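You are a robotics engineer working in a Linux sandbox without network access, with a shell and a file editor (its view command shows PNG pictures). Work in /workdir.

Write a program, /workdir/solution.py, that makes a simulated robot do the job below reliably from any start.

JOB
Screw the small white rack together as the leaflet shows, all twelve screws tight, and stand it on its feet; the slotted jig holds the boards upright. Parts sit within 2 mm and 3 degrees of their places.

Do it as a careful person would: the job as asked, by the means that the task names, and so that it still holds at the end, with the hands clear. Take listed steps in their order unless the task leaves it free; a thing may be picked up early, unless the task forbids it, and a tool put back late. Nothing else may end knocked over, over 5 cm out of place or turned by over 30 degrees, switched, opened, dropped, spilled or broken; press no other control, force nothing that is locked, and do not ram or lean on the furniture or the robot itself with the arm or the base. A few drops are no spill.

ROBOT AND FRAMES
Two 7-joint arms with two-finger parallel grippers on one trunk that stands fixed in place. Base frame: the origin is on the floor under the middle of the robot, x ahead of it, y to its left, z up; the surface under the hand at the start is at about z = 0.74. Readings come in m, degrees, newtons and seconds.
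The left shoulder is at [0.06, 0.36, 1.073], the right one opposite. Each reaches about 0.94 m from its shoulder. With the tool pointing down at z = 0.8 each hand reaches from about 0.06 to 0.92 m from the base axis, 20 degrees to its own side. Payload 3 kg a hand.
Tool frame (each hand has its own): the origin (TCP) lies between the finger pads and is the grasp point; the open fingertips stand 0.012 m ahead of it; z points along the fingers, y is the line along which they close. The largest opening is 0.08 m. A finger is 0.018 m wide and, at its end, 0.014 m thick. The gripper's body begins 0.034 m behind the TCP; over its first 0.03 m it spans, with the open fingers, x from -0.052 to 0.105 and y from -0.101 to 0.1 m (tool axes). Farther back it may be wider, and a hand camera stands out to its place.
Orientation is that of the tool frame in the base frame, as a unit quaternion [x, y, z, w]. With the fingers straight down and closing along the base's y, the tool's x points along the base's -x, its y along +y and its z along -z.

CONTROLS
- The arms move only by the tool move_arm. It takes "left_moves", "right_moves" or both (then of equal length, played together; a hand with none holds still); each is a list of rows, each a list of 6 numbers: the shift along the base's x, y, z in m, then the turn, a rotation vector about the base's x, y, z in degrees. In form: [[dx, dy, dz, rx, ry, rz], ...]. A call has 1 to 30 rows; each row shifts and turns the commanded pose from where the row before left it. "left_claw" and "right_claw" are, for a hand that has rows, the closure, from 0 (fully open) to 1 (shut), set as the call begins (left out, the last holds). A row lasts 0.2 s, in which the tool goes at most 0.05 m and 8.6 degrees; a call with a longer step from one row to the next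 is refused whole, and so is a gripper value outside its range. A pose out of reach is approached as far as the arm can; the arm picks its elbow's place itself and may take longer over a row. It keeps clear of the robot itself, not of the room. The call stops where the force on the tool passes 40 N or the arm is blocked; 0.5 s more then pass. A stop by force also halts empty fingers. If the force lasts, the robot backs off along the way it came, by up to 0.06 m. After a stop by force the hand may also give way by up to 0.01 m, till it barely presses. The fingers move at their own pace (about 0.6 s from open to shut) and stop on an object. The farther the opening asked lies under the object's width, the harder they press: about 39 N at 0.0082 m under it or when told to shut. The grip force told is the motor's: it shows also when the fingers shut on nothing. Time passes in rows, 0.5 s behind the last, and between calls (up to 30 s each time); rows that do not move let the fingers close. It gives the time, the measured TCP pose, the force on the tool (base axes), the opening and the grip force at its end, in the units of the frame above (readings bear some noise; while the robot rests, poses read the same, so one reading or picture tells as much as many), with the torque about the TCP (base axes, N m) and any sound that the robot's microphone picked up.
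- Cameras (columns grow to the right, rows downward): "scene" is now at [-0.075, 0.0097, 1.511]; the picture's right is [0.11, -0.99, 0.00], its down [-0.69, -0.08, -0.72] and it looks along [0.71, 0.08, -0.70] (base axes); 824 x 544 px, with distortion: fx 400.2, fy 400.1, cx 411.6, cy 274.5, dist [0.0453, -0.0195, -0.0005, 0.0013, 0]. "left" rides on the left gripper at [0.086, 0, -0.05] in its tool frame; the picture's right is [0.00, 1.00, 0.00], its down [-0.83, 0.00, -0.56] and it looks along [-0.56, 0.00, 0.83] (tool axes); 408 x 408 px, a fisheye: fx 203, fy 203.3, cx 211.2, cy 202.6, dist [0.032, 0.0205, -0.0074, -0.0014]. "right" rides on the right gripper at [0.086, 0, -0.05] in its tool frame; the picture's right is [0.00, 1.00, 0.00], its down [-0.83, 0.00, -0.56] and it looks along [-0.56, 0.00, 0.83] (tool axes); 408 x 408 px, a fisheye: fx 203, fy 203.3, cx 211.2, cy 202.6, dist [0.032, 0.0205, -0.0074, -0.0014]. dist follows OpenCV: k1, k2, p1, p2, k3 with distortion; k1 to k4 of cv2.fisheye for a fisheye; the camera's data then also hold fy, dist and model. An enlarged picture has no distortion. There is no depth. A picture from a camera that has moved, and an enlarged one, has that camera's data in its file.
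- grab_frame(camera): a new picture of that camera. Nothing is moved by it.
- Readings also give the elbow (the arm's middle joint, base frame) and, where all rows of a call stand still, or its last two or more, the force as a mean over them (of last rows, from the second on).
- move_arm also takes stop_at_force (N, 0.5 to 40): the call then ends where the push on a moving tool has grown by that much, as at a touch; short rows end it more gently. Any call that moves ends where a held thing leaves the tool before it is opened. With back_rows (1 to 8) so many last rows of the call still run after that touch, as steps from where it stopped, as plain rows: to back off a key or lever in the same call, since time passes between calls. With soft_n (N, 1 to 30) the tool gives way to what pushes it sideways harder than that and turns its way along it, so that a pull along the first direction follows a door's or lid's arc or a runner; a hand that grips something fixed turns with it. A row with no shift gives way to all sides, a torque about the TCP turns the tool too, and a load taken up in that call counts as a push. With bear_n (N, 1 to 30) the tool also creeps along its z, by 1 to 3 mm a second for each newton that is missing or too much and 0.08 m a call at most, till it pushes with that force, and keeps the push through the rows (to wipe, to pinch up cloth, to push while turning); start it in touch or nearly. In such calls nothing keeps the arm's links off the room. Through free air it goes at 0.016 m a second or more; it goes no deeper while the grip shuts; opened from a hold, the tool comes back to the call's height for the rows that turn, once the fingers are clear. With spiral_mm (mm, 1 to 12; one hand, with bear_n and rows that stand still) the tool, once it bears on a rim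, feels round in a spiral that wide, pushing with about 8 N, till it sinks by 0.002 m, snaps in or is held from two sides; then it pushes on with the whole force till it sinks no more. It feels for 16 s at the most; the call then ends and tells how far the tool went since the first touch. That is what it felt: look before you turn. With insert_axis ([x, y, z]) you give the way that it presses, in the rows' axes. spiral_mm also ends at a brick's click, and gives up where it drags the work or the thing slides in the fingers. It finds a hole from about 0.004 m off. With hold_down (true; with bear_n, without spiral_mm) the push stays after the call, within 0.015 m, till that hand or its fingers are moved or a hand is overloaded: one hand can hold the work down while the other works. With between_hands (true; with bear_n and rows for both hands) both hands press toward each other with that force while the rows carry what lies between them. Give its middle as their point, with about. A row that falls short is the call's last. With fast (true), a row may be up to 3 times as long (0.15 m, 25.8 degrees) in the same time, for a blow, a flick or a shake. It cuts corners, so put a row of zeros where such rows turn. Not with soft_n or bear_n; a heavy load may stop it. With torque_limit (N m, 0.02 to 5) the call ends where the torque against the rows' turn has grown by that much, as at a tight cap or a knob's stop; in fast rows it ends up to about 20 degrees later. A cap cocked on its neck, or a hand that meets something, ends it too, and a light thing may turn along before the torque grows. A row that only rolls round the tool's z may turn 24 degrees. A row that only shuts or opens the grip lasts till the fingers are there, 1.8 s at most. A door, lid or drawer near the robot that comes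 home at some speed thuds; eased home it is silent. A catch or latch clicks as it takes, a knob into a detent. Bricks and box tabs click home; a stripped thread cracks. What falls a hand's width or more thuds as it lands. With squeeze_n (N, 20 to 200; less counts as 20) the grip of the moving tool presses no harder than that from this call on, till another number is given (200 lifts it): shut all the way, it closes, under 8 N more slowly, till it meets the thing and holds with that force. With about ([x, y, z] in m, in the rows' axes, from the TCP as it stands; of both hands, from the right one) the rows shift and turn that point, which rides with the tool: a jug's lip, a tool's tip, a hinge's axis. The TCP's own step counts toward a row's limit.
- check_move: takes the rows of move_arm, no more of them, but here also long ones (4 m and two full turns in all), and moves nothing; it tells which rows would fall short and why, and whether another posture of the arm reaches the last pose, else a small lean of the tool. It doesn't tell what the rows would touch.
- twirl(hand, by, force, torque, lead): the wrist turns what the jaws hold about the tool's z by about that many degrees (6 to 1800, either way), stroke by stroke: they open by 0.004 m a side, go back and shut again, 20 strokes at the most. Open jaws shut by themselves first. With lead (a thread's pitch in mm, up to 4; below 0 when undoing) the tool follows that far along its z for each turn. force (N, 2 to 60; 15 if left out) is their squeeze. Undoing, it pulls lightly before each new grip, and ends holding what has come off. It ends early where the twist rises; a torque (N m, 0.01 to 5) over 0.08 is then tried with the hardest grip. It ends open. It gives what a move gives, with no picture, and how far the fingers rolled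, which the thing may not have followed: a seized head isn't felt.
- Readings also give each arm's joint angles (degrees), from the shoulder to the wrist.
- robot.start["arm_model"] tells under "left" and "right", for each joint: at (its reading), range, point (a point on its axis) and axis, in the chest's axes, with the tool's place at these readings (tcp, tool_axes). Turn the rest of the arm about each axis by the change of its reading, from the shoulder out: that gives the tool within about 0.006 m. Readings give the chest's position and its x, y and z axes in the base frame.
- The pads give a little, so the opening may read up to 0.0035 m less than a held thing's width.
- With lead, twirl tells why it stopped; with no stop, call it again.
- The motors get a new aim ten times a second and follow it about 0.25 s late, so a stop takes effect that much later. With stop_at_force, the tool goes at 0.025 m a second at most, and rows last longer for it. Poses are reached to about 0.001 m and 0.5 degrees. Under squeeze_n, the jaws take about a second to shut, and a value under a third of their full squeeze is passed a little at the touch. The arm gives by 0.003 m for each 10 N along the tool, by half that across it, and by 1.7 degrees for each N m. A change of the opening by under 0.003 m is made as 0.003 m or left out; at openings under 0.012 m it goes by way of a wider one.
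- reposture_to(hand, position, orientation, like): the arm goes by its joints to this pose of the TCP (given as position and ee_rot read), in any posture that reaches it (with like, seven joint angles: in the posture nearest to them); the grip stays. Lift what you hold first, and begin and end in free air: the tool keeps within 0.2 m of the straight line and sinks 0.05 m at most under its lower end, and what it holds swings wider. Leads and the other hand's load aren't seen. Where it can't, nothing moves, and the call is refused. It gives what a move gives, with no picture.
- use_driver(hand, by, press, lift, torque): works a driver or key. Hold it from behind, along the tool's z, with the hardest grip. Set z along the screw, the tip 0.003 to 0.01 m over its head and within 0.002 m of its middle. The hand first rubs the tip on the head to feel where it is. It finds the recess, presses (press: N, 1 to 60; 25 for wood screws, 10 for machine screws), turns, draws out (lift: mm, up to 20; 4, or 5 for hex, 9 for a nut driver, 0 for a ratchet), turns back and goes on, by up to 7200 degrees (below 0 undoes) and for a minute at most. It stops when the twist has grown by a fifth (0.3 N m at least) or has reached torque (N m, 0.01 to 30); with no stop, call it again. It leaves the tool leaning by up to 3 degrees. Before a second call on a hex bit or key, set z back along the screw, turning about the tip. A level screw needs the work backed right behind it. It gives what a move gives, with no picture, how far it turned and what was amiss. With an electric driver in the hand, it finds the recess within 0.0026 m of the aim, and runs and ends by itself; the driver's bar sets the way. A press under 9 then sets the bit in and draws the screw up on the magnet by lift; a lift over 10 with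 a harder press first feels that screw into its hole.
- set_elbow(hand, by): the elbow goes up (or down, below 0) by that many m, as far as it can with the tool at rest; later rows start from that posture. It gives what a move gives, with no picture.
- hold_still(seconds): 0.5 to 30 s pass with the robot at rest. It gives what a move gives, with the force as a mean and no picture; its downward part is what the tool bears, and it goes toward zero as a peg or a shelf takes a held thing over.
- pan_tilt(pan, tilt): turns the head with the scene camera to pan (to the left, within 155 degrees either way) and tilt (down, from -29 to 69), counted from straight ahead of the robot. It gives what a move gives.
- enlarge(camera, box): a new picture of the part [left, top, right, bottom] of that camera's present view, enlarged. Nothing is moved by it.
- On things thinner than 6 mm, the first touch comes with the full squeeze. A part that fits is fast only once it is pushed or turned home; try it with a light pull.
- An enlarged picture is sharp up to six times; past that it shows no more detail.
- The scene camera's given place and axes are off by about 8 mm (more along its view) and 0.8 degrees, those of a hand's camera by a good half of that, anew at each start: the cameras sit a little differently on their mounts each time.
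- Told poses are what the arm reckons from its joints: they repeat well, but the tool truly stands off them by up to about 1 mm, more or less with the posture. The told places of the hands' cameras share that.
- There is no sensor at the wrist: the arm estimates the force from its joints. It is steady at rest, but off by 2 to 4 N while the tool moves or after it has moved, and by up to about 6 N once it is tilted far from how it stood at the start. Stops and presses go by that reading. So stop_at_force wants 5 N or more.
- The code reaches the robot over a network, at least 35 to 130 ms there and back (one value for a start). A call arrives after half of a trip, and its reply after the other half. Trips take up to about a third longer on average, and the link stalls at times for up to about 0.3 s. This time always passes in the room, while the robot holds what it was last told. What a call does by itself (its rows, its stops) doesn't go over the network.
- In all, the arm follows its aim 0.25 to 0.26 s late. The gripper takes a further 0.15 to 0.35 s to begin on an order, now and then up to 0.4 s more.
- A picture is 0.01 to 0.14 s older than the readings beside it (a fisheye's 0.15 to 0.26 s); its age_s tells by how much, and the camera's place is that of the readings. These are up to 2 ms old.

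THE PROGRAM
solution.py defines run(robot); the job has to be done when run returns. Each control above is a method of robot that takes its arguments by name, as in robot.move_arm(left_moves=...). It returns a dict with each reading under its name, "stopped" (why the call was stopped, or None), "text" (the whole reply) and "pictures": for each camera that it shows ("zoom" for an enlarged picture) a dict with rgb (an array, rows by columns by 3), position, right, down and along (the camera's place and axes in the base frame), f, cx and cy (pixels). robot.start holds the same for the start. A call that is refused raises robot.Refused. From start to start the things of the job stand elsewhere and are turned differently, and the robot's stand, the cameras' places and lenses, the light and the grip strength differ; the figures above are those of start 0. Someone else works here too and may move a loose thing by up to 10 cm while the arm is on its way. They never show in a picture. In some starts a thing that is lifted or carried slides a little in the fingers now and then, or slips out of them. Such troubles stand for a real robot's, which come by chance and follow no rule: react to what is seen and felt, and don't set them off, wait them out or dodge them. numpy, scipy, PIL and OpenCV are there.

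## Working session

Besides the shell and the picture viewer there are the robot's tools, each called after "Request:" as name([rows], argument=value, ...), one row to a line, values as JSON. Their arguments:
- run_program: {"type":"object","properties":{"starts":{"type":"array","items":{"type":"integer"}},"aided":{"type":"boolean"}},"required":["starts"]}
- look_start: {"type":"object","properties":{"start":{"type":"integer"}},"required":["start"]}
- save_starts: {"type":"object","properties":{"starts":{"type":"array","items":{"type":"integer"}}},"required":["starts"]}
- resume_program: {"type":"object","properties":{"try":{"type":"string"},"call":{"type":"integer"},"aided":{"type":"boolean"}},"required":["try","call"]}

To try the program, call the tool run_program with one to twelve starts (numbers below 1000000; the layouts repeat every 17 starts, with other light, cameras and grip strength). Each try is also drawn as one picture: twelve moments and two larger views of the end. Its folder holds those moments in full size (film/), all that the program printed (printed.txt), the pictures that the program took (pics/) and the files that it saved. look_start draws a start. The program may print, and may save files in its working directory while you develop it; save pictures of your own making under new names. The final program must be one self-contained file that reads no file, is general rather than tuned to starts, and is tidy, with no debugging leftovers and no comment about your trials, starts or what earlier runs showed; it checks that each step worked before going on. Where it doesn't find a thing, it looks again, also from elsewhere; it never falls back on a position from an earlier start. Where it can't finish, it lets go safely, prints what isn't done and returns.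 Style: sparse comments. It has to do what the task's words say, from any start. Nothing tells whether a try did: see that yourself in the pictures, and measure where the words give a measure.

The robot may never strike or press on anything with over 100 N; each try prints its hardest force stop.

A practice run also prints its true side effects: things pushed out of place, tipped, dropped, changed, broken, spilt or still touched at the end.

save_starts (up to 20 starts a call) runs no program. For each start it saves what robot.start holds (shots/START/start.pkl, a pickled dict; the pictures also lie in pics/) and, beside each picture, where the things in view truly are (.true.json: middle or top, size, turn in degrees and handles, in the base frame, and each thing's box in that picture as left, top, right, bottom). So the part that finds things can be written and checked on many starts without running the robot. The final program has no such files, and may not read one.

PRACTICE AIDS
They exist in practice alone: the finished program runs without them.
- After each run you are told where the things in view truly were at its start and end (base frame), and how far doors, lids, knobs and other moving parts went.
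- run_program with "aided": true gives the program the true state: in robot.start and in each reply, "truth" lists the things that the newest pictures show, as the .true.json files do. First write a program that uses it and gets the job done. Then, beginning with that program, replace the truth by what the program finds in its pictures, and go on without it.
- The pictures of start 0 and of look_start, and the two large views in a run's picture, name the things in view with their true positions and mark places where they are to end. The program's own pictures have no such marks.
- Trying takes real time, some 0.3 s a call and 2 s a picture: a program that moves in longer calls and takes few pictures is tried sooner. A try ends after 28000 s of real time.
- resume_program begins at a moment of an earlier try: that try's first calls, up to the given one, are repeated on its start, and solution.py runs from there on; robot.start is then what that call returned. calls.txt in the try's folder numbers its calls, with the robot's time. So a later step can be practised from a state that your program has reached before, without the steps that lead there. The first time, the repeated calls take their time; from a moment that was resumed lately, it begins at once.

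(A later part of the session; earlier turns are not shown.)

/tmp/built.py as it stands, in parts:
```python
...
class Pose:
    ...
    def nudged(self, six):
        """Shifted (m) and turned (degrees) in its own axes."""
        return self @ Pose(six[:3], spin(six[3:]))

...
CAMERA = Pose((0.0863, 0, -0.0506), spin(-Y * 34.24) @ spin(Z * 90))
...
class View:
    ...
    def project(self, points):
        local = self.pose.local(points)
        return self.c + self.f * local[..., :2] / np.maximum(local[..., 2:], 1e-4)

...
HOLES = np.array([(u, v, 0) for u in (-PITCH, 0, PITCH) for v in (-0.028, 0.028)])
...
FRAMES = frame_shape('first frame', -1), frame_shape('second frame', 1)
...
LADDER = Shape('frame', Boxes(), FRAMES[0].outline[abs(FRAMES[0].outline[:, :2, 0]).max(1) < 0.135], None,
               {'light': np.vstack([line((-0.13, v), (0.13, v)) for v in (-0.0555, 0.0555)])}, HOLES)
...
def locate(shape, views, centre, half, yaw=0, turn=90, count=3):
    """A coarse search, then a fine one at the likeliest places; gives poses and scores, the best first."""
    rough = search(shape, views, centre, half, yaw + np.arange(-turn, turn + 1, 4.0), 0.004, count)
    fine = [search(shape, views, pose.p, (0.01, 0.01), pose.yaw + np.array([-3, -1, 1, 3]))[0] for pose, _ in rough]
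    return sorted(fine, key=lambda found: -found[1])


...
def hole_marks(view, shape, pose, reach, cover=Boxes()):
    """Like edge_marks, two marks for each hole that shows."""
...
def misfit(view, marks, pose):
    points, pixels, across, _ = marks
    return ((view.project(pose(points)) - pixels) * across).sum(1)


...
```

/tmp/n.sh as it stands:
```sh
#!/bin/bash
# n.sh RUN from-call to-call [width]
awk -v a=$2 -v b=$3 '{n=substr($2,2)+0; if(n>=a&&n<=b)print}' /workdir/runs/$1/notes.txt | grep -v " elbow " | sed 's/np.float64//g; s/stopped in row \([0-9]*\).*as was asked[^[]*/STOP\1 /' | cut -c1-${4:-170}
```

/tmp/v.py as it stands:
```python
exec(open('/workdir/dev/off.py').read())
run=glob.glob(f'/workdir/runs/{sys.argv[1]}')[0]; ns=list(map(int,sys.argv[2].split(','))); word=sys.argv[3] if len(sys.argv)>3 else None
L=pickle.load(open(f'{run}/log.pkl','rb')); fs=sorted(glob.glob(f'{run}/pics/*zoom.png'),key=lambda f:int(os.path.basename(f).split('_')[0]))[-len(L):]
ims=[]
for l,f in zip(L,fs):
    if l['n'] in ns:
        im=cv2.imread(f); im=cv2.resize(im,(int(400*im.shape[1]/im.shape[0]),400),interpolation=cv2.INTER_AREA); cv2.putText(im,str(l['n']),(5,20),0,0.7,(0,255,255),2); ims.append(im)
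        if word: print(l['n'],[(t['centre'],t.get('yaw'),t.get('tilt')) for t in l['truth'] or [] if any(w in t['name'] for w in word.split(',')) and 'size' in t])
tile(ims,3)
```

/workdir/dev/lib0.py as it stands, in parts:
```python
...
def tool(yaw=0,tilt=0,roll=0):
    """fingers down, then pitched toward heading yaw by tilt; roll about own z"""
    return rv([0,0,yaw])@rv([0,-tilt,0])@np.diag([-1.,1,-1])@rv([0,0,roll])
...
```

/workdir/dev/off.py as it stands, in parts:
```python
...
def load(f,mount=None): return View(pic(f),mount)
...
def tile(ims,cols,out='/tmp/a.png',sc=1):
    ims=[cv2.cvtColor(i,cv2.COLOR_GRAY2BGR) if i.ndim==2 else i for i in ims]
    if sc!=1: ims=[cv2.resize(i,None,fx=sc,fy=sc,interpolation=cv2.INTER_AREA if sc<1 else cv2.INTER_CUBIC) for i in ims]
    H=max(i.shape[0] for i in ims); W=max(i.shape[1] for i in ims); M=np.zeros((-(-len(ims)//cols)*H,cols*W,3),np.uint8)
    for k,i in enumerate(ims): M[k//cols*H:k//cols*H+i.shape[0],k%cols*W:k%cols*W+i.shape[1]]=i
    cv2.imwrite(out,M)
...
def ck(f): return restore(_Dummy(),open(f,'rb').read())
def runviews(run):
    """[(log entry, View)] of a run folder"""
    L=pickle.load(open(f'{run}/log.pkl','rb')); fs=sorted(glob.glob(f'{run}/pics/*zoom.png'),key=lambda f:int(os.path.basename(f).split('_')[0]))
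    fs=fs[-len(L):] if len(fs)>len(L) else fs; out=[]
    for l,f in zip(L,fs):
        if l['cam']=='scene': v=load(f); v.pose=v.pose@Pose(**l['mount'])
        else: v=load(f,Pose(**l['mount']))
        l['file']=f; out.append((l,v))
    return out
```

View /tmp/a.png

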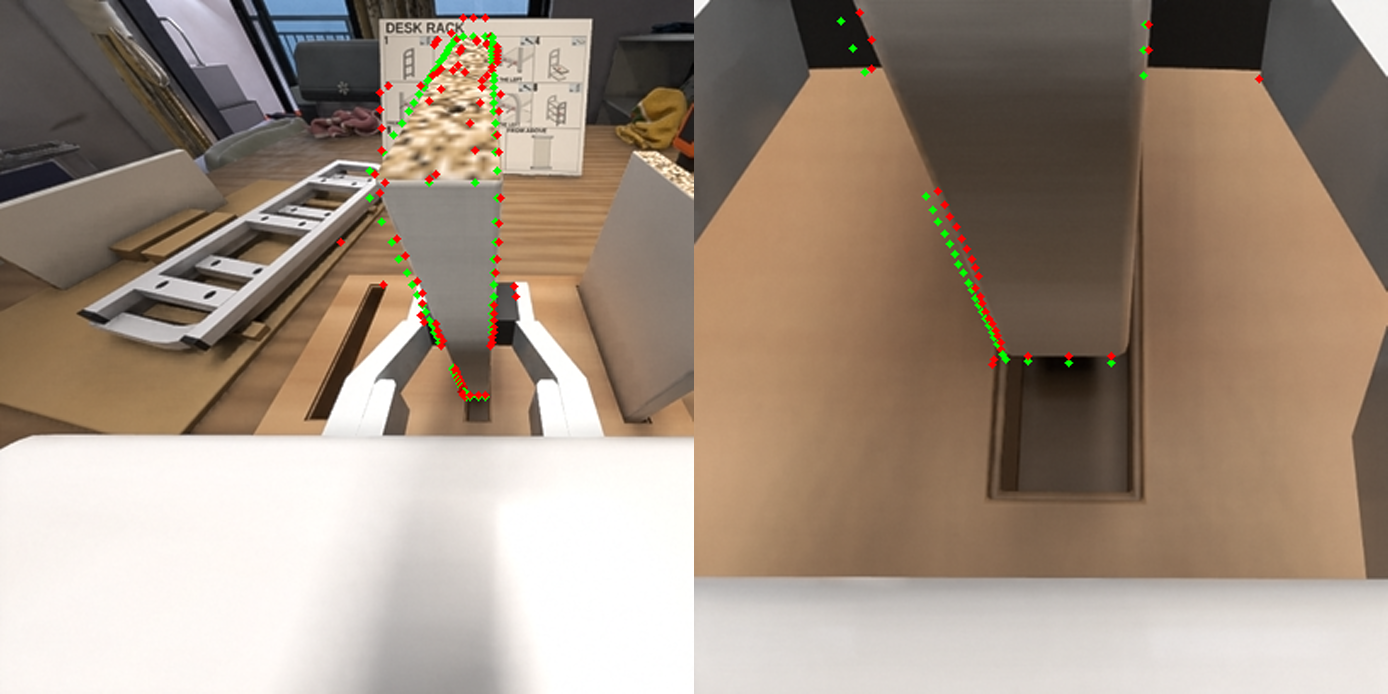

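```bash
cd /workdir; cat > /tmp/mv2.py <<'E'
import pickle,glob,sys,numpy as np
for run in sorted(glob.glob(f'/workdir/runs/{sys.argv[1]}_*')):
    try: L=pickle.load(open(f'{run}/log.pkl','rb'))
    except: continue
    known={}; out=[]
    for l in L:
        for t in l['truth'] or []:
            if 'size' not in t or 'screw' in t['name'] and t['name']!='screw holder' or 'bar' in t['name']: continue
            k=t['name']; c=np.array(t['centre'])
            if ('frame' in k or k=='small shelf board') and l['tag'] not in ('s0','s1'): continue
            if k=='slotted jig' and l['tag'] in('s4','s9','s10'): known[k]=[c]; continue
            n={'small ladder frame':2,'small shelf board':3}.get(k,1); K=known.setdefault(k,[])
            d=[np.linalg.norm(c-q) for q in K]
            if d and min(d)<0.005: continue
            if len(K)<n: K.append(c); continue
            i=int(np.argmin(d)); out.append(f"{k[-12:]} #{l['n']} {l['tag']} d{((c-K[i])*1e3).round().astype(int).tolist()}"); K[i]=c
    if out: print(run[-12:],' | '.join(out[:6]))
E
for r in 04 05; do python /tmp/mv2.py "$r?"; done
```

```text
/045_start45 side slat #79  d[0, 50, 0] | side slat #79  d[0, -100, 0] | side slat #79  d[0, 150, 0] | side slat #83  d[0, -100, 0] | side slat #83  d[0, 50, 0] | side slat #83  d[0, -100, 0]
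/049_start51 rubber foot #118 s3 d[0, 54, 0] | rubber foot #118 s3 d[0, -108, 0] | rubber foot #130 s3 d[0, 54, 0] | rubber foot #132 s3 d[0, 54, 0] | rubber foot #132 s3 d[0, -108, 0] | rubber foot #132 s3 d[0, -54, 0]
/049_start52 rubber foot #128 s3 d[0, -54, 0] | rubber foot #128 s3 d[0, 108, 0] | rubber foot #143 s3 d[0, -54, 0] | rubber foot #143 s3 d[0, 54, 0] | rubber foot #143 s3 d[0, -108, 0] | rubber foot #143 s3 d[0, -54, 0]
/049_start53 rubber foot #137 s3 d[0, -54, 0] | rubber foot #137 s3 d[0, 108, 0] | rubber foot #158 s3 d[0, -54, 0] | rubber foot #158 s3 d[0, -54, 0] | rubber foot #158 s3 d[0, 108, 0] | rubber foot #158 s3 d[0, -162, 0]
/049_start56 rubber foot #129 s3 d[0, 54, 0] | rubber foot #144 s3 d[0, -54, 0] | rubber foot #144 s3 d[0, 54, 0] | rubber foot #175 s3 d[0, -108, 0] | rubber foot #175 s3 d[0, 54, 0] | screw holder #186 s3 d[-5, 0, 0]
/049_start57 rubber foot #173 s3 d[0, 54, 0] | rubber foot #173 s3 d[0, 54, 0] | rubber foot #189 s3 d[0, 54, 0] | rubber foot #189 s3 d[0, -108, 0] | screw holder #199 s3 d[2, -5, 0] | rubber foot #204 s3 d[0, 54, 0]
/049_start58 rubber foot #125 s3 d[0, 54, 0] | rubber foot #125 s3 d[0, -108, 0] | rubber foot #158 s3 d[0, 54, 0] | rubber foot #158 s3 d[0, -54, 0] | rubber foot #158 s3 d[0, 108, 0] | rubber foot #158 s3 d[0, -162, 0]
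/049_start61 rubber foot #119 s3 d[0, -54, 0] | rubber foot #119 s3 d[0, 108, 0] | rubber foot #134 s3 d[0, -108, 0] | rubber foot #134 s3 d[0, 54, 0] | rubber foot #134 s3 d[0, -108, 0] | rubber foot #134 s3 d[0, 162, 0]
/049_start62 rubber foot #115 s3 d[0, 54, 0] | rubber foot #115 s3 d[0, -108, 0] | rubber foot #146 s3 d[0, 54, 0] | rubber foot #146 s3 d[0, -108, 0] | rubber foot #162 s3 d[0, 54, 0] | rubber foot #162 s3 d[0, 54, 0]
/049_start64 rubber foot #122 s3 d[0, 54, 0] | rubber foot #122 s3 d[0, -108, 0] | rubber foot #122 s3 d[0, -54, 0] | rubber foot #137 s3 d[0, 54, 0] | rubber foot #137 s3 d[0, 54, 0] | rubber foot #137 s3 d[0, -108, 0]
/049_start66 rubber foot #314 s3 d[0, 54, 0] | rubber foot #314 s3 d[0, -108, 0] | rubber foot #314 s3 d[0, -54, 0] | rubber foot #329 s3 d[0, 108, 0] | rubber foot #329 s3 d[0, 54, 0] | rubber foot #329 s3 d[0, -108, 0]
/049_start67 rack leaflet #318 s5 d[20, 7, 0]
/050_start51 rubber foot #121 s3 d[0, 54, 0] | rubber foot #121 s3 d[0, -108, 0] | rubber foot #133 s3 d[0, 54, 0] | rubber foot #133 s3 d[0, 54, 0] | rubber foot #135 s3 d[0, -54, 0] | rubber foot #135 s3 d[0, 54, 0]
/050_start52 rubber foot #118 s3 d[0, -54, 0] | rubber foot #136 s3 d[0, 54, 0] | rubber foot #136 s3 d[0, 54, 0] | rubber foot #136 s3 d[0, -108, 0] | rubber foot #154 s3 d[0, 54, 0] | rubber foot #154 s3 d[0, -54, 0]
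/050_start53 rubber foot #137 s3 d[0, -54, 0] | rubber foot #137 s3 d[0, 108, 0] | rubber foot #158 s3 d[0, -54, 0] | rubber foot #158 s3 d[0, -54, 0] | rubber foot #158 s3 d[0, 108, 0] | rubber foot #158 s3 d[0, -162, 0]
/050_start55 rubber foot #139 s3 d[0, 54, 0] | rubber foot #141 s3 d[0, -54, 0] | rubber foot #141 s3 d[0, 54, 0] | rubber foot #157 s3 d[0, -54, 0] | rubber foot #157 s3 d[0, -54, 0] | rubber foot #175 s3 d[0, -54, 0]
/050_start57 rubber foot #171 s3 d[0, 54, 0] | rubber foot #171 s3 d[0, 54, 0] | rubber foot #188 s3 d[0, 54, 0] | rubber foot #188 s3 d[0, -108, 0] | rubber foot #202 s3 d[0, 54, 0] | rubber foot #202 s3 d[0, -54, 0]
/050_start58 rubber foot #125 s3 d[0, 54, 0] | rubber foot #125 s3 d[0, -108, 0] | rubber foot #142 s3 d[0, -54, 0] | rubber foot #142 s3 d[0, 54, 0] | rubber foot #160 s3 d[0, 54, 0] | rubber foot #160 s3 d[0, -54, 0]
/050_start59 rubber foot #262 s5 d[0, 54, 0] | rubber foot #277 s5 d[0, -162, 0] | rubber foot #423 s5 d[0, 108, 0]
/050_start63 rubber foot #122 s3 d[0, -54, 0] | rubber foot #122 s3 d[0, 108, 0] | rubber foot #140 s3 d[0, -54, 0] | rubber foot #140 s3 d[0, -54, 0] | rubber foot #160 s3 d[0, 54, 0] | rubber foot #160 s3 d[0, -108, 0]
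/050_start64 rubber foot #118 s3 d[0, 54, 0] | rubber foot #118 s3 d[0, -108, 0] | rubber foot #118 s3 d[0, -54, 0] | rubber foot #131 s3 d[0, 108, 0] | rubber foot #133 s3 d[0, -54, 0] | rubber foot #133 s3 d[0, 108, 0]
/050_start65 rubber foot #122 s3 d[0, -54, 0] | rubber foot #139 s3 d[0, -54, 0] | rubber foot #139 s3 d[0, 54, 0] | rubber foot #139 s3 d[0, 54, 0] | rubber foot #156 s3 d[0, -54, 0] | rubber foot #173 s3 d[0, 54, 0]
```

```bash
cd /workdir; sed -i "s/ or 'bar' in t\['name'\]: continue/ or any(w in t['name'] for w in ('bar','foot','slat')): continue/" /tmp/mv2.py; for r in 04 05; do python /tmp/mv2.py "$r?"; done; echo; /tmp/n.sh 050_start66 0 200 200 | head -40; cat runs/050_start66/printed.txt | tail -5
```

```text
/049_start52 screw holder #209 s3 d[-3, -10, 0]
/049_start56 screw holder #186 s3 d[-5, 0, 0] | screw holder #866 s8 d[3, 4, 0]
/049_start57 screw holder #199 s3 d[2, -5, 0] | slotted jig #454 s6 d[18, -2, 0]
/049_start62 slotted jig #396 s6 d[21, -3, 0] | slotted jig #415 s6 d[5, -1, 0]
/049_start67 rack leaflet #318 s5 d[20, 7, 0]
/050_start52 screw holder #180 s3 d[-3, -7, 0] | screw holder #1285 s11 d[5, 1, 0]
/050_start53 screw holder #418 s5 d[1, -5, 0] | slotted jig #508 s6 d[-5, 0, 0] | slotted jig #976 s11 d[176, 7, 0]
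/050_start55 screw holder #217 s3 d[6, 0, 0]
/050_start57 screw holder #958 s11 d[4, -3, 0]
/050_start58 board insert #367 s6 d[-5, -7, 0]

   0.0 #0 STEP 0 find the parts cpu 0 wall 02:38:28
  40.6 #34 touch 0.05321919794398777
  71.5 #59 the views of the frame disagree; trying again
 102.8 #83 the views of the frame disagree; trying again
 133.5 #108 the views of the frame disagree; trying again
 162.1 #131 the views of the frame disagree; trying again
 190.8 #154 the views of the frame disagree; trying again
    poses = [self.persist(self.calibrate_arm, arm, tries=6) for arm in (self.left, self.right)]
             ~~~~~~~~~~~~^^^^^^^^^^^^^^^^^^^^^^^^^^^^^^^^^^
  File "solution.py", line 1162, in persist
    raise Failure(trouble) from None
<run_path>.Failure: the views of the frame disagree
```

```bash
cd /workdir; cat > /tmp/c1.py <<'E'
exec(open('/workdir/dev/off.py').read())
run=glob.glob('/workdir/runs/'+sys.argv[1])[0]
V=[(l,v) for l,v in runviews(run) if l['cam']==sys.argv[2] and l['tag']=='s0']
print([l['n'] for l,v in V])
a,b=map(int,sys.argv[3].split('-'))
V=[(l,v) for l,v in V if a<=l['n']<=b]
T=[t for l,v in V for t in l['truth'] if 'ladder' in t['name'] and 'size' in t]; t=min(T,key=lambda t:t['centre'][2]); print(t)
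first=[V[0][1]]; views=[v for l,v in V[1:]]
c=np.array(t['centre']); c[2]=0.76
frame=locate(LADDER,first,c,(0.11,0.11),t['yaw'],90)[0][0]; print(frame.p,frame.yaw)
seen=[(view,hole_marks(view,FRAMES[0],frame,0.018)) for view in views]
ims=[]
for v,m in seen:
    im=v.rgb[:,:,::-1].copy()
    for h in frame(HOLES): cv2.circle(im,tuple(int(x) for x in v.project(h)),3,(0,255,0),1)
    if m:
        for px in m[1]: cv2.circle(im,tuple(int(x) for x in px),2,(0,0,255),-1)
    ims.append(im)
tile(ims,4)
seen=[s for s in seen if s[1]]
units=np.array([1e-3]*3+[0.1]*3)
def errors(change):
    for view,_ in seen: view.pose=view.tool@CAMERA.nudged(change[:6]*units)
    moved=frame.nudged(change[6:]*units)
    return np.r_[np.concatenate([misfit(view,marks,moved) for view,marks in seen])*1e3,change[:6]*0.01,change[9:11]*0.05]
fit=least_squares(errors,np.zeros(12),loss='soft_l1',f_scale=0.2); print(fit.x,np.percentile(abs(fit.fun),85)); k=0
for v,m in seen: print(fit.fun[k:k+len(m[0])].round(2)); k+=len(m[0])
E
python /tmp/c1.py 050_start66 right 38-59
```

```text
[40, 42, 45, 48, 50, 52, 55, 57, 59, 66, 68, 70, 73, 75, 77, 79, 81, 83, 90, 93, 95, 98, 100, 102, 104, 106, 108, 114, 116, 118, 121, 123, 125, 127, 129, 131, 137, 139, 141, 143, 145, 148, 150, 152, 154, 161, 163, 165, 167, 169, 171, 173, 175, 177]
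{'name': 'small ladder frame', 'centre': [0.645, 0.0, 0.747], 'size': [0.31, 0.125, 0.014], 'yaw': -90.0, 'tilt': 0, 'foot_top_z': [0.74, 0.754]}
[0.639 0.022 0.76 ] -91.0
[-0.8804  0.397  15.6516  5.9534 -0.3582 -3.4258 -0.2838  7.3829 -8.4161  0.4354  2.1741 12.7262] 0.4883449785823781
[-0.07 -0.44  0.12 -0.44  0.16 -0.31  0.27 -0.34  0.35 -0.18  0.38 -0.28]
[ 0.05  0.15  0.16  0.18 -0.12 -0.11  0.07 -0.06 -0.19  0.06  0.13  0.04]
[-0.53  0.11 -0.3   0.13 -0.19  0.06 -0.05 -0.04  0.2   0.08  0.24 -0.08]
[-0.07 -0.07 -0.15 -0.18  0.11 -0.02  0.09 -0.06  0.14  0.17  0.1   0.21]
[-0.06 -0.12 -0.    0.01 -0.06 -0.15 -0.04 -0.07  0.01 -0.12  0.   -0.06]
[-0.2   0.26 -0.04  0.31 -0.05  0.4   0.08  0.37  0.13  0.54  0.24  0.49]
[-0.02 -0.52  0.06 -0.49  0.06 -0.58  0.12 -0.61  0.14 -0.64  0.2  -0.65]
[-1.69  0.69 -1.44  0.81 -0.96  0.49 -0.89  0.51 -0.3   0.32 -0.49  0.27]
```

View /tmp/a.png

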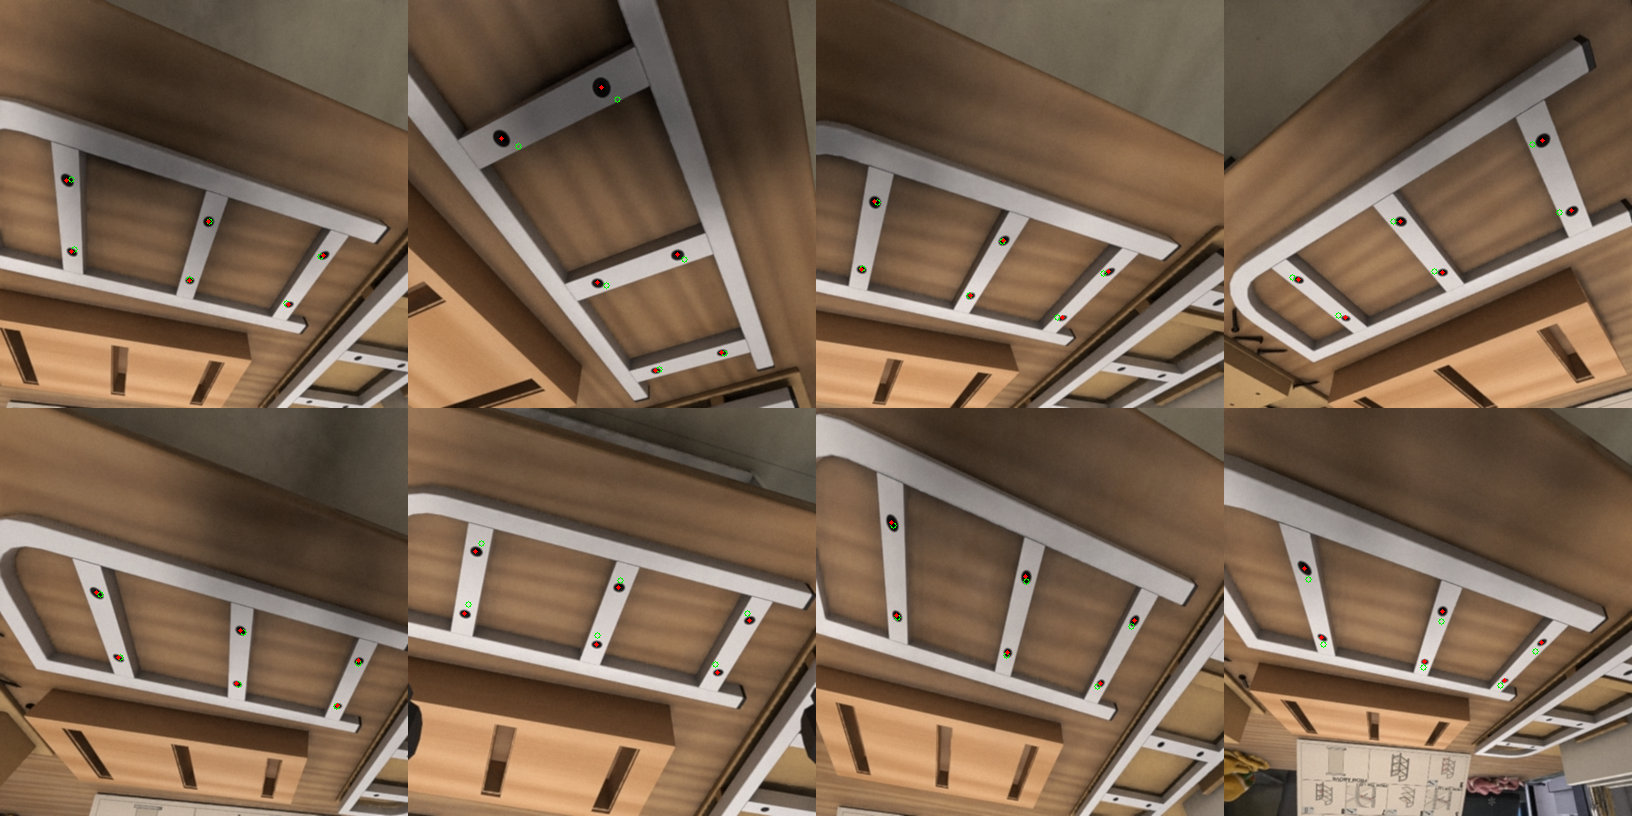

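```bash
cd /workdir; cat > /tmp/c2.py <<'E'
exec(open('/workdir/dev/off.py').read())
from multiprocessing import Pool
def f(a):
    run,cam=a
    V=[(l,v) for l,v in runviews(run) if l['cam']==cam and l['tag']=='s0'][:9]
    T=[t for l,v in V for t in l['truth'] if 'ladder' in t['name'] and 'size' in t]; t=min(T,key=lambda t:t['centre'][2])
    first=[V[0][1]]; views=[v for l,v in V[1:]]
    c=np.array(t['centre']); c[2]=0.76
    frame=locate(LADDER,first,c,(0.05,0.05),t['yaw'],8)[0][0]
    seen=[(view,m) for view in views if (m:=hole_marks(view,FRAMES[0],frame,0.018))]
    units=np.array([1e-3]*3+[0.1]*3)
    def errors(change):
        for view,_ in seen: view.pose=view.tool@CAMERA.nudged(change[:6]*units)
        moved=frame.nudged(change[6:]*units)
        return np.r_[np.concatenate([misfit(view,marks,moved) for view,marks in seen])*1e3,change[:6]*0.01,change[9:11]*0.05]
    fit=least_squares(errors,np.zeros(12),loss='soft_l1',f_scale=0.2); k=0; r=[]
    for v,m in seen: r.append(np.sqrt((fit.fun[k:k+len(m[0])]**2).mean())); k+=len(m[0])
    return f"{run[-2:]} {cam:5} p85 {np.percentile(abs(fit.fun),85):.2f} mount {fit.x[:6].round(1)} rms {np.round(r,2)}"
runs=sorted(glob.glob('/workdir/runs/050_*'))
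with Pool(4) as p:
    for s in p.map(f,[(r,c) for r in runs for c in('left','right')]): print(s)
E
nproc; free -g | head -2; time python /tmp/c2.py
```

```text
2
               total        used        free      shared  buff/cache   available
Mem:               3           0           2           0           1           3
Still running in the background as job /tmp/bash_jobs.1000/0ed69f58bd0f (pid 11892).
```

```bash
cd /workdir; kill -- -$(cat /tmp/bash_jobs.1000/0ed69f58bd0f/pid); python - <<'E'
s=open('/workdir/dev/off.py').read()
s=s.replace("def runviews(run):","def runviews(run,keep=lambda l:True):").replace("    for l,f in zip(L,fs):\n","    for l,f in zip(L,fs):\n        if not keep(l): continue\n")
open('/workdir/dev/off.py','w').write(s)
s=open('/tmp/c2.py').read()
s=s.replace("for l,v in runviews(run) if l['cam']==cam and l['tag']=='s0']","for l,v in runviews(run,lambda l:l['cam']==cam and l['tag']=='s0')]")
s=s[:s.index('with Pool')]+"for a in [(r,c) for r in runs for c in('left','right')]: print(f(a))\n"
open('/tmp/c2.py','w').write(s)
E
time timeout 200 python /tmp/c2.py
```

```text
51 left  p85 0.18 mount [ 0.6  0.9  3.1  3.6 -0.7  2.5] rms [0.04 0.14 0.08 0.12 0.16 0.14 0.09 0.32]
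51 right p85 0.13 mount [ 0.3 -6.4  4.6 -3.1  6.5  0.3] rms [0.08 0.09 0.12 0.07 0.08 0.06 0.04 0.11]
52 left  p85 0.15 mount [-1.4 -1.   4.   2.6 -0.8  1.7] rms [0.1  0.06 0.12 0.05 0.11 0.14 0.13 0.11]
52 right p85 0.17 mount [-0.1  0.4 -3.9 -0.2  2.4  1.6] rms [0.12 0.08 0.15 0.07 0.06 0.21 0.08 0.16]
53 left  p85 0.16 mount [ -3.4   0.6 -11.2  -3.5   2.4   3. ] rms [0.08 0.09 0.06 0.1  0.16 0.13 0.12 0.17]
53 right p85 0.23 mount [-2.7  2.9  1.8 -2.4 -0.3  0.1] rms [0.1  0.16 0.11 0.24 0.19 0.1  0.09 0.31]
55 left  p85 0.20 mount [-2.5  0.7 -0.4 -2.5  0.5 -5. ] rms [0.12 0.2  0.08 0.16 0.1  0.12 0.14 0.58]
55 right p85 0.22 mount [ 2.  -4.2  3.4  1.   4.  -1.3] rms [0.22 0.09 0.18 0.06 0.13 0.07 0.12 0.42]
57 left  p85 0.25 mount [ 3.3  1.9  8.1  6.3 -0.7  1.7] rms [0.11 0.24 0.14 0.43 0.22 0.07 0.09 0.16]
57 right p85 0.16 mount [-1.9 -1.1 -5.1 -0.8 -0.1 -4.2] rms [0.17 0.02 0.11 0.07 0.11 0.14 0.08 0.09]
58 left  p85 0.27 mount [-1.4 -7.8 -0.5 -0.9 -0.5 -2.2] rms [0.16 0.11 0.43 0.11 0.17 0.2  0.09 0.17]
58 right p85 0.22 mount [ 2.1 -0.8  9.2 -3.9 -2.7  0.4] rms [0.31 0.11 0.11 0.15 0.16 0.09 0.06 0.23]
59 left  p85 0.24 mount [-2.8 -1.8 -0.3 -0.2 -0.6  1.4] rms [0.16 0.12 0.16 0.09 0.28 0.06 0.06 0.21]
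59 right p85 0.22 mount [ 7.7  3.7  2.4  0.4 -4.9 -0.8] rms [0.16 0.06 0.12 0.09 0.16 0.56 0.12 0.2 ]
60 left  p85 0.26 mount [ 2.3 -0.6 14.8  3.   4.1 -3.1] rms [0.07 0.19 0.17 0.22 0.21 0.1  0.04 0.34]
60 right p85 0.14 mount [ 3.8 -1.2  4.6 -2.3 -6.6 -2.4] rms [0.19 0.06 0.13 0.07 0.11 0.08 0.08 0.08]
63 left  p85 0.24 mount [ 5.8  1.5  5.3  3.4 -1.2 -1.7] rms [0.18 0.17 0.13 0.2  0.18 0.13 0.08 0.27]
63 right p85 0.19 mount [ 0.   1.1 -6.5  2.4 -4.   2.6] rms [0.14 0.19 0.31 0.13 0.06 0.07 0.11 0.1 ]
64 left  p85 0.18 mount [-2.6 -0.8 13.2 -4.7 -0.1  3.5] rms [0.05 0.11 0.09 0.13 0.29 0.09 0.12 0.13]
64 right p85 0.20 mount [-1.2  3.3 -4.8 -0.6 -0.5  1.7] rms [0.18 0.14 0.14 0.13 0.15 0.13 0.06 0.27]
65 left  p85 0.12 mount [-1.2 -0.2  3.9 -3.  -1.2 -0.3] rms [0.17 0.07 0.11 0.07 0.06 0.07 0.06 0.05]
65 right p85 0.12 mount [-1.7  0.3 -0.4 -0.5  2.2  0.5] rms [0.08 0.07 0.13 0.06 0.11 0.06 0.09 0.06]
66 left  p85 0.23 mount [ -0.7  -0.1 -10.   -1.6  -2.4  -3.6] rms [0.08 0.1  0.49 0.12 0.19 0.07 0.04 0.34]
66 right p85 0.49 mount [-0.9  0.4 15.7  6.  -0.4 -3.4] rms [0.3  0.12 0.21 0.13 0.08 0.3  0.42 0.85]
real	0m15.675s
user	0m14.137s
sys	0m0.815s
```

```bash
cd /workdir; awk '/STEP 10/,0' runs/050_start60/notes.txt | grep -v " elbow \| pinch \| spot \| down \| width \| cost \| laid\| pivoted\| shifts" | sed 's/np.float64//g' | cut -c1-190 | head -120
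```

```text
1185.5 #845 STEP 10 lay the second frame on the boards cpu 114 wall 03:18:11
1193.9 #851 edges boards 144 0.61 [0.6643 0.071  0.9243] [ -0.    -0.   -90.33]
1193.9 #851 holes boards 6 1.0 [0.6645 0.0709 0.9243] [ -0.    -0.   -90.18]
1193.9 #851 holes at [ 0.4932 -0.0928  0.6438 -0.3149  0.3084  0.0987 -0.0563 -0.1387 -0.3994 -0.0161 -1.0624 -0.2665]
1200.0 #855 aim ((0.7), 5) [ 0.0258 -1.4004  0.    ] 0.24578012822001938
1207.9 #860 holes second frame 6 1.0 [0.7689 0.3028 0.7723] [0.08 0.12 0.02]
1212.5 #865 holes second frame 6 1.0 [0.7693 0.3017 0.7722] [ 0.25  0.09 -0.  ]
1223.3 #874 holes second frame 5 1.0 [0.6645 0.0706 0.9586] [  0.06  -0.29 -90.27]
1237.0 #886 holes second frame 6 1.0 [0.6655 0.0713 0.9383] [ -0.     0.   -89.78]
1237.0 #886 holes at [-0.1106  0.0169  0.0031  0.0365  0.0146 -0.002   0.0316  0.0347  0.0873  0.0444  0.0093 -0.0561]
1237.0 #886 misses [-0.3804 -0.7707 -0.623  -1.2056 -0.8816 -0.4616 -1.1545 -0.4778 -1.7526  0.3188 -1.8998  0.5066]
1243.1 #890 holes second frame 6 1.0 [0.6647 0.07   0.938 ] [  0.27  -0.01 -89.72]
1248.5 #897 holes second frame 5 1.0 [0.6643 0.0686 0.9416] [  0.29   0.11 -89.7 ]
1261.8 #909 holes second frame 6 1.0 [0.6649 0.0709 0.9383] [ -0.     0.   -89.74]
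1261.8 #909 holes at [-0.2503  0.0276 -0.1539  0.1092  0.0238  0.0322  0.042   0.1398  0.1904 -0.0111  0.1411 -0.0286]
1261.8 #909 misses [ 0.2612 -0.5096 -0.0432 -0.9939 -0.321  -0.052  -0.6646 -0.099  -1.1594  0.8225 -1.3897  1.0068]
1267.7 #913 holes second frame 6 1.0 [0.664  0.0694 0.9382] [  0.29  -0.01 -89.7 ]
1273.1 #920 holes second frame 5 1.0 [0.6637 0.068  0.9419] [  0.37   0.08 -89.72]
1289.2 #935 holes second frame 6 1.0 [0.6651 0.0708 0.9383] [ -0.     0.   -89.71]
1289.2 #935 holes at [-0.1095  0.0204 -0.0278  0.0276  0.0559  0.0136  0.051   0.0245  0.0453  0.022  -0.0072 -0.0782]
1289.2 #935 misses [ 0.1742 -0.2201 -0.0557 -0.7494 -0.4512  0.1288 -0.6978  0.0282 -1.3956  0.8256 -1.543   0.9763]
1289.2 #935 CK 11
1326.5 #955 in hand 0.71 [-0.0558  0.7037 -1.1425] [-9.5079 -4.4507 -0.0121]
1331.5 #960 in 14.03607497211623 0.013
1361.7 #981 in hand 0.69 [-1.3686  0.2359 -0.9424] [-21.1557  -8.3851  -0.3537]
1367.0 #986 in 12.504907636031959 0.013
1391.7 #1006 the screw is not where it was; trying again
1401.6 #1023 edges holder 510 0.63 [ 0.7799 -0.2502  0.7391] [0.   0.   0.01]
1401.6 #1023 holes holder 12 0.98 [ 0.78   -0.2502  0.7394] [ 0.    0.   -0.02]
1401.6 #1023 screws 4 [((-0.042), (-0.103), (0.005), -77), ((0.005), (-0.084), (0.012), 20), ((-0.143), (-0.115), (0.002), 8), ((-0.153), (-0.111), (0.005), 15)]
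1441.4 #1040 in hand 0.62 [ 2.4723 -2.9022 -1.5014] [-0.3495  3.6438 -0.067 ]
1446.2 #1045 in 13.414409018479345 0.013
1475.0 #1064 in hand 0.71 [ 1.4037  0.7865 -2.0814] [ 4.0265 -5.7799  0.0894]
1479.8 #1069 in 13.464931749330834 0.013
1539.0 #1106 in hand 0.66 [ 6.6553  4.6726 -1.8529] [-2.1098 -3.4957  0.1578]
1544.0 #1111 in 13.746372047856115 0.013
1603.2 #1149 in hand 0.67 [-1.3839  0.6208 -0.6301] [ 0.7982 -3.7043  0.1591]
1606.4 #1153 in -2.242010241168213 0.013
1607.8 #1156 in hand 0.65 [-0.3545 -0.0826  0.2598] [-1.6017 -3.9122 -0.1918]
1612.3 #1161 in -2.210195280509475 0.013
1613.7 #1164 in hand 0.75 [ 8.1935  3.1087 -1.409 ] [-1.1557 10.2199 -0.1087]
1618.9 #1169 in 11.393385523520427 0.013
1630.6 #1177 edges holder 204 0.83 [ 0.7811 -0.2505  0.7394] [0.   0.   0.03]
1630.6 #1177 holes holder 1 1.0 [ 0.7814 -0.2504  0.7394] [ 0.    0.   -0.07]
1648.0 #1187 bit [1.5911 0.7362 0.    ]
1654.1 #1191 bit [-0.3986  0.0193  0.7858]
1657.1 #1195 the hole is not where it was; trying again
1659.3 #1199 edges second frame 219 0.98 [0.6626 0.0642 0.9383] [ -0.     0.   -87.23]
1661.7 #1201 bit [-0.9185 -0.1539 -0.    ]
1668.0 #1205 bit [ 0.1483 -0.0072 -0.2904]
1671.0 #1209 stud 0 [0.276  0.2479 0.    ] [ 0.1731  0.9645 10.6893]
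1675.3 #1212 seat [ 0.2474 -0.6337 -5.9947] [-1.1 -0.9 -0.9]
1681.8 #1214 run -3.273369515611968 [-0.4 -0.8 24. ] [-0.35, -0.26, 0.17]
1688.5 #1221 stud 0 [-2.0076 -0.8647  0.    ] [ 0.0911 -0.0107 -0.1093]
1690.2 #1223 bit [-4.1836  2.3069  0.    ]
1696.1 #1227 bit [ 2.2468 -0.106  -4.3705]
1699.1 #1231 stud 1 [-0.8999  0.3275  0.    ] [-1.5466 -1.1616 15.6298]
1705.8 #1237 seat [-0.1785  1.4098 -6.4193] [-1.4 -0.1 -0.2]
1708.1 #1239 the bit does not find the recess; trying again
1709.3 #1241 bit [-1.3481 -1.3189 -0.    ]
1712.5 #1244 the frame is not felt under the bit; trying again
1714.4 #1248 edges second frame 238 0.99 [0.6605 0.0631 0.9383] [ -0.     0.   -85.99]
1716.7 #1250 bit [-7.0142 -0.5901  0.    ]
1723.7 #1254 bit [-2.2296  0.1086  4.3957]
1726.8 #1258 stud 1 [ 0.9979 -0.282   0.    ] [ 0.7196  0.5841 -2.0929]
1730.8 #1260 edges holder 195 0.83 [ 0.7807 -0.2503  0.7394] [0.   0.   0.03]
1730.8 #1260 holes holder 0 0.0 [ 0.7807 -0.2503  0.7394] [0.   0.   0.03]
1753.9 #1267 spiral [ 0.8932 -0.7546 62.6292]
1755.1 #1268 the driver does not go into its stand; trying again
1757.0 #1270 edges holder 198 0.84 [ 0.7809 -0.2498  0.7394] [0.   0.   0.05]
1757.0 #1270 holes holder 1 1.0 [ 0.7813 -0.2498  0.7394] [ 0.    0.   -0.06]
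1780.5 #1277 spiral [-0.641  -0.0532 62.7503]
1781.7 #1278 the driver does not go into its stand; trying again
1783.7 #1280 edges holder 197 0.83 [ 0.7812 -0.2501  0.7394] [0.   0.   0.05]
1783.7 #1280 holes holder 0 0.0 [ 0.7812 -0.2501  0.7394] [0.   0.   0.05]
1806.8 #1287 spiral [ 0.2656 -0.7386 62.9327]
1808.1 #1288 the driver does not go into its stand; trying again
1809.9 #1290 edges holder 192 0.82 [ 0.7802 -0.2501  0.7394] [0.   0.   0.04]
1809.9 #1290 holes holder 0 0.0 [ 0.7802 -0.2501  0.7394] [0.   0.   0.04]
1833.2 #1297 spiral [-0.8996  1.031  62.5673]
```

```bash
cd /workdir; /tmp/n.sh 050_start60 935 1200 200 | grep "shifts\|width\|down"; python /tmp/v.py 050_start60 1187,1207,1209,1219,1221,1223,1229,1231,1241,1250,1256,1258,1260,1263 2>&1 | cut -c1-300
```

```text
1289.2 #935 STEP 11 screw that down cpu 117 wall 03:20:08
1304.5 #943 down [0.2535 0.3463 0.7745]
1306.9 #945 width 0.0065
1326.5 #955 shifts [-0.1286 -0.8176 -0.5809  0.0249 -0.0623  0.1712]
1345.0 #970 down [-0.1276 -0.0155  0.7343]
1347.4 #972 width 0.0065
1361.7 #981 shifts [-1.0628  3.6192 -1.0246 -0.5681  0.2405 -1.0482]
1381.4 #997 down [0.6177 0.2588 8.9434]
1383.9 #999 width 0.0008
1422.3 #1029 down [ 0.4157 -0.1797  1.4497]
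1425.0 #1031 width 0.0065
1441.4 #1040 shifts [-0.7218  5.4075  1.6015  3.7085  0.94   -1.9358]
1459.0 #1054 down [0.4034 0.2685 0.9268]
1461.7 #1056 width 0.0068
1475.0 #1064 shifts [-0.3274  2.9758  0.9078  4.3261  1.298  -0.6354]
1498.8 #1080 down [-0.1151  0.1404  0.7595]
1501.4 #1082 width 0.0065
1520.4 #1095 down [ 0.0491  0.3238 -0.2774]
1523.3 #1097 width 0.0068
1539.0 #1106 shifts [ 0.6211  3.8676  3.7041  8.3602  1.1577 -2.0776]
1560.6 #1121 down [-0.0884 -0.2247  0.5528]
1563.2 #1123 width 0.0065
1585.5 #1138 down [-0.2002  0.0282  0.0562]
1588.2 #1140 width 0.0068
1603.2 #1149 shifts [ 1.0302  2.3416  3.1387  8.388   2.2553 -0.8345]
1607.8 #1156 shifts [ 1.2174  2.2822  3.3015  8.3048  2.2419 -0.852 ]
1613.7 #1164 shifts [ 1.5035  2.4311  3.5054  8.3021  2.2574 -0.8967]
```

View /tmp/a.png

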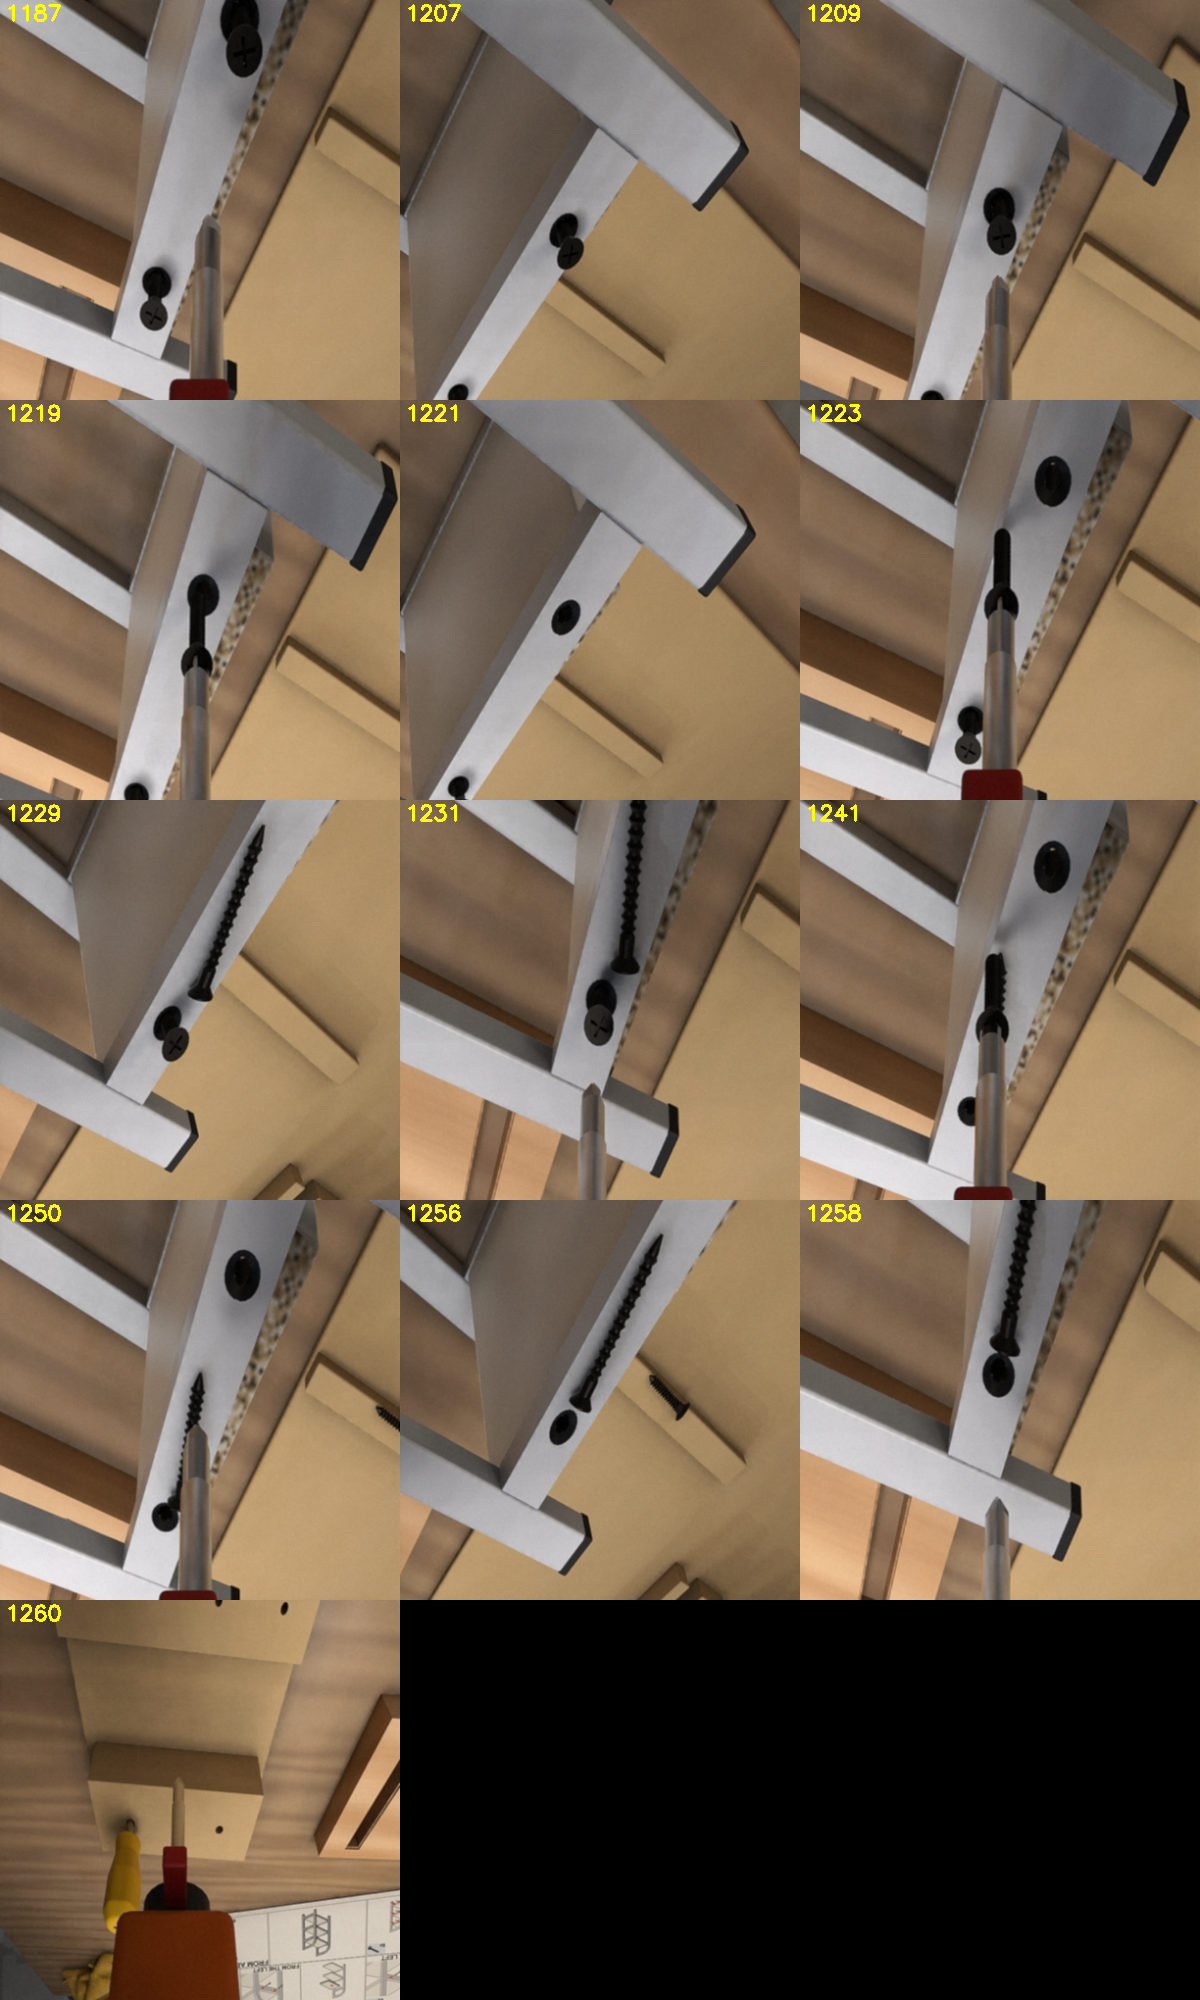

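```bash
cd /workdir; python /tmp/v.py 050_start60 954,955,957,980,981,983,985,1039,1040,1042,1063,1064 ladder 2>&1 | cut -c1-200; /tmp/n.sh 050_start60 940 990 200; sed -n 950,990p runs/050_start60/calls.txt | tr '\n' ';'
```

```text
954 [([0.665, 0.051, 0.747], -90.0, 180), ([0.666, 0.051, 0.931], -90.0, 0)]
955 [([0.665, 0.051, 0.747], -90.0, 180), ([0.666, 0.051, 0.931], -90.0, 0)]
980 [([0.665, 0.051, 0.747], -90.0, 180), ([0.664, 0.045, 0.931], -87.0, 0)]
981 [([0.665, 0.051, 0.747], -90.0, 180), ([0.664, 0.045, 0.931], -87.0, 0)]
1039 [([0.665, 0.051, 0.747], -90.0, 180), ([0.664, 0.045, 0.931], -87.0, 0)]
1040 [([0.665, 0.051, 0.747], -90.0, 180), ([0.664, 0.045, 0.931], -87.0, 0)]
1063 []
1064 []
1304.5 #943 down [0.2535 0.3463 0.7745]
1306.9 #945 width 0.0065
1322.8 #951 pivoted [ 28.   29.5 -10.2 131.9  34.4  -5.7 -14.8]
1326.5 #955 shifts [-0.1286 -0.8176 -0.5809  0.0249 -0.0623  0.1712]
1326.5 #955 in hand 0.71 [-0.0558  0.7037 -1.1425] [-9.5079 -4.4507 -0.0121]
1331.5 #960 in 14.03607497211623 0.013
1335.6 #963 cost True 0.6 [ 0.049 -0.118  0.005]
1335.6 #963 pinch [[1.0, 0.0, 8.0], [-29.0, -3.0, 15.0]] 12
1340.3 #966 spot 1.0 [0.0765 0.5746 0.    ] 1
1345.0 #970 down [-0.1276 -0.0155  0.7343]
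1347.4 #972 width 0.0065
1357.8 #977 pivoted [ 25.4  28.6 -13.1 134.1   1.9  -6.2  13.3]
1361.7 #981 shifts [-1.0628  3.6192 -1.0246 -0.5681  0.2405 -1.0482]
1361.7 #981 in hand 0.69 [-1.3686  0.2359 -0.9424] [-21.1557  -8.3851  -0.3537]
1367.0 #986 in 12.504907636031959 0.013
950 1321.5 s move_arm;951 1322.8 s move_arm;952 1325.1 s move_arm;953 1326.5 s move_arm;954 1326.7 s enlarge;955 1326.8 s enlarge;956 1327.0 s enlarge;957 1328.4 s move_arm;958 1328.5 s enlarge;959 1329.7 s move_arm;960 1331.5 s move_arm;961 1332.8 s move_arm;962 1334.0 s move_arm;963 1335.6 s move_arm;964 1336.7 s set_elbow;965 1340.3 s move_arm;966 1340.4 s enlarge;967 1342.2 s move_arm;968 1342.3 s enlarge;969 1343.5 s move_arm;970 1345.0 s move_arm;971 1346.2 s move_arm;972 1347.4 s move_arm;973 1348.8 s set_elbow;974 1350.7 s move_arm;975 1351.9 s move_arm;976 1356.5 s move_arm;977 1357.8 s move_arm;978 1360.3 s move_arm;979 1361.7 s move_arm;980 1361.9 s enlarge;981 1362.0 s enlarge;982 1362.2 s enlarge;983 1363.8 s move_arm;984 1363.9 s enlarge;985 1365.2 s move_arm;986 1367.0 s move_arm;987 1368.2 s move_arm;988 1369.4 s move_arm;989 1370.9 s move_arm;990 1372.5 s move_arm;
```

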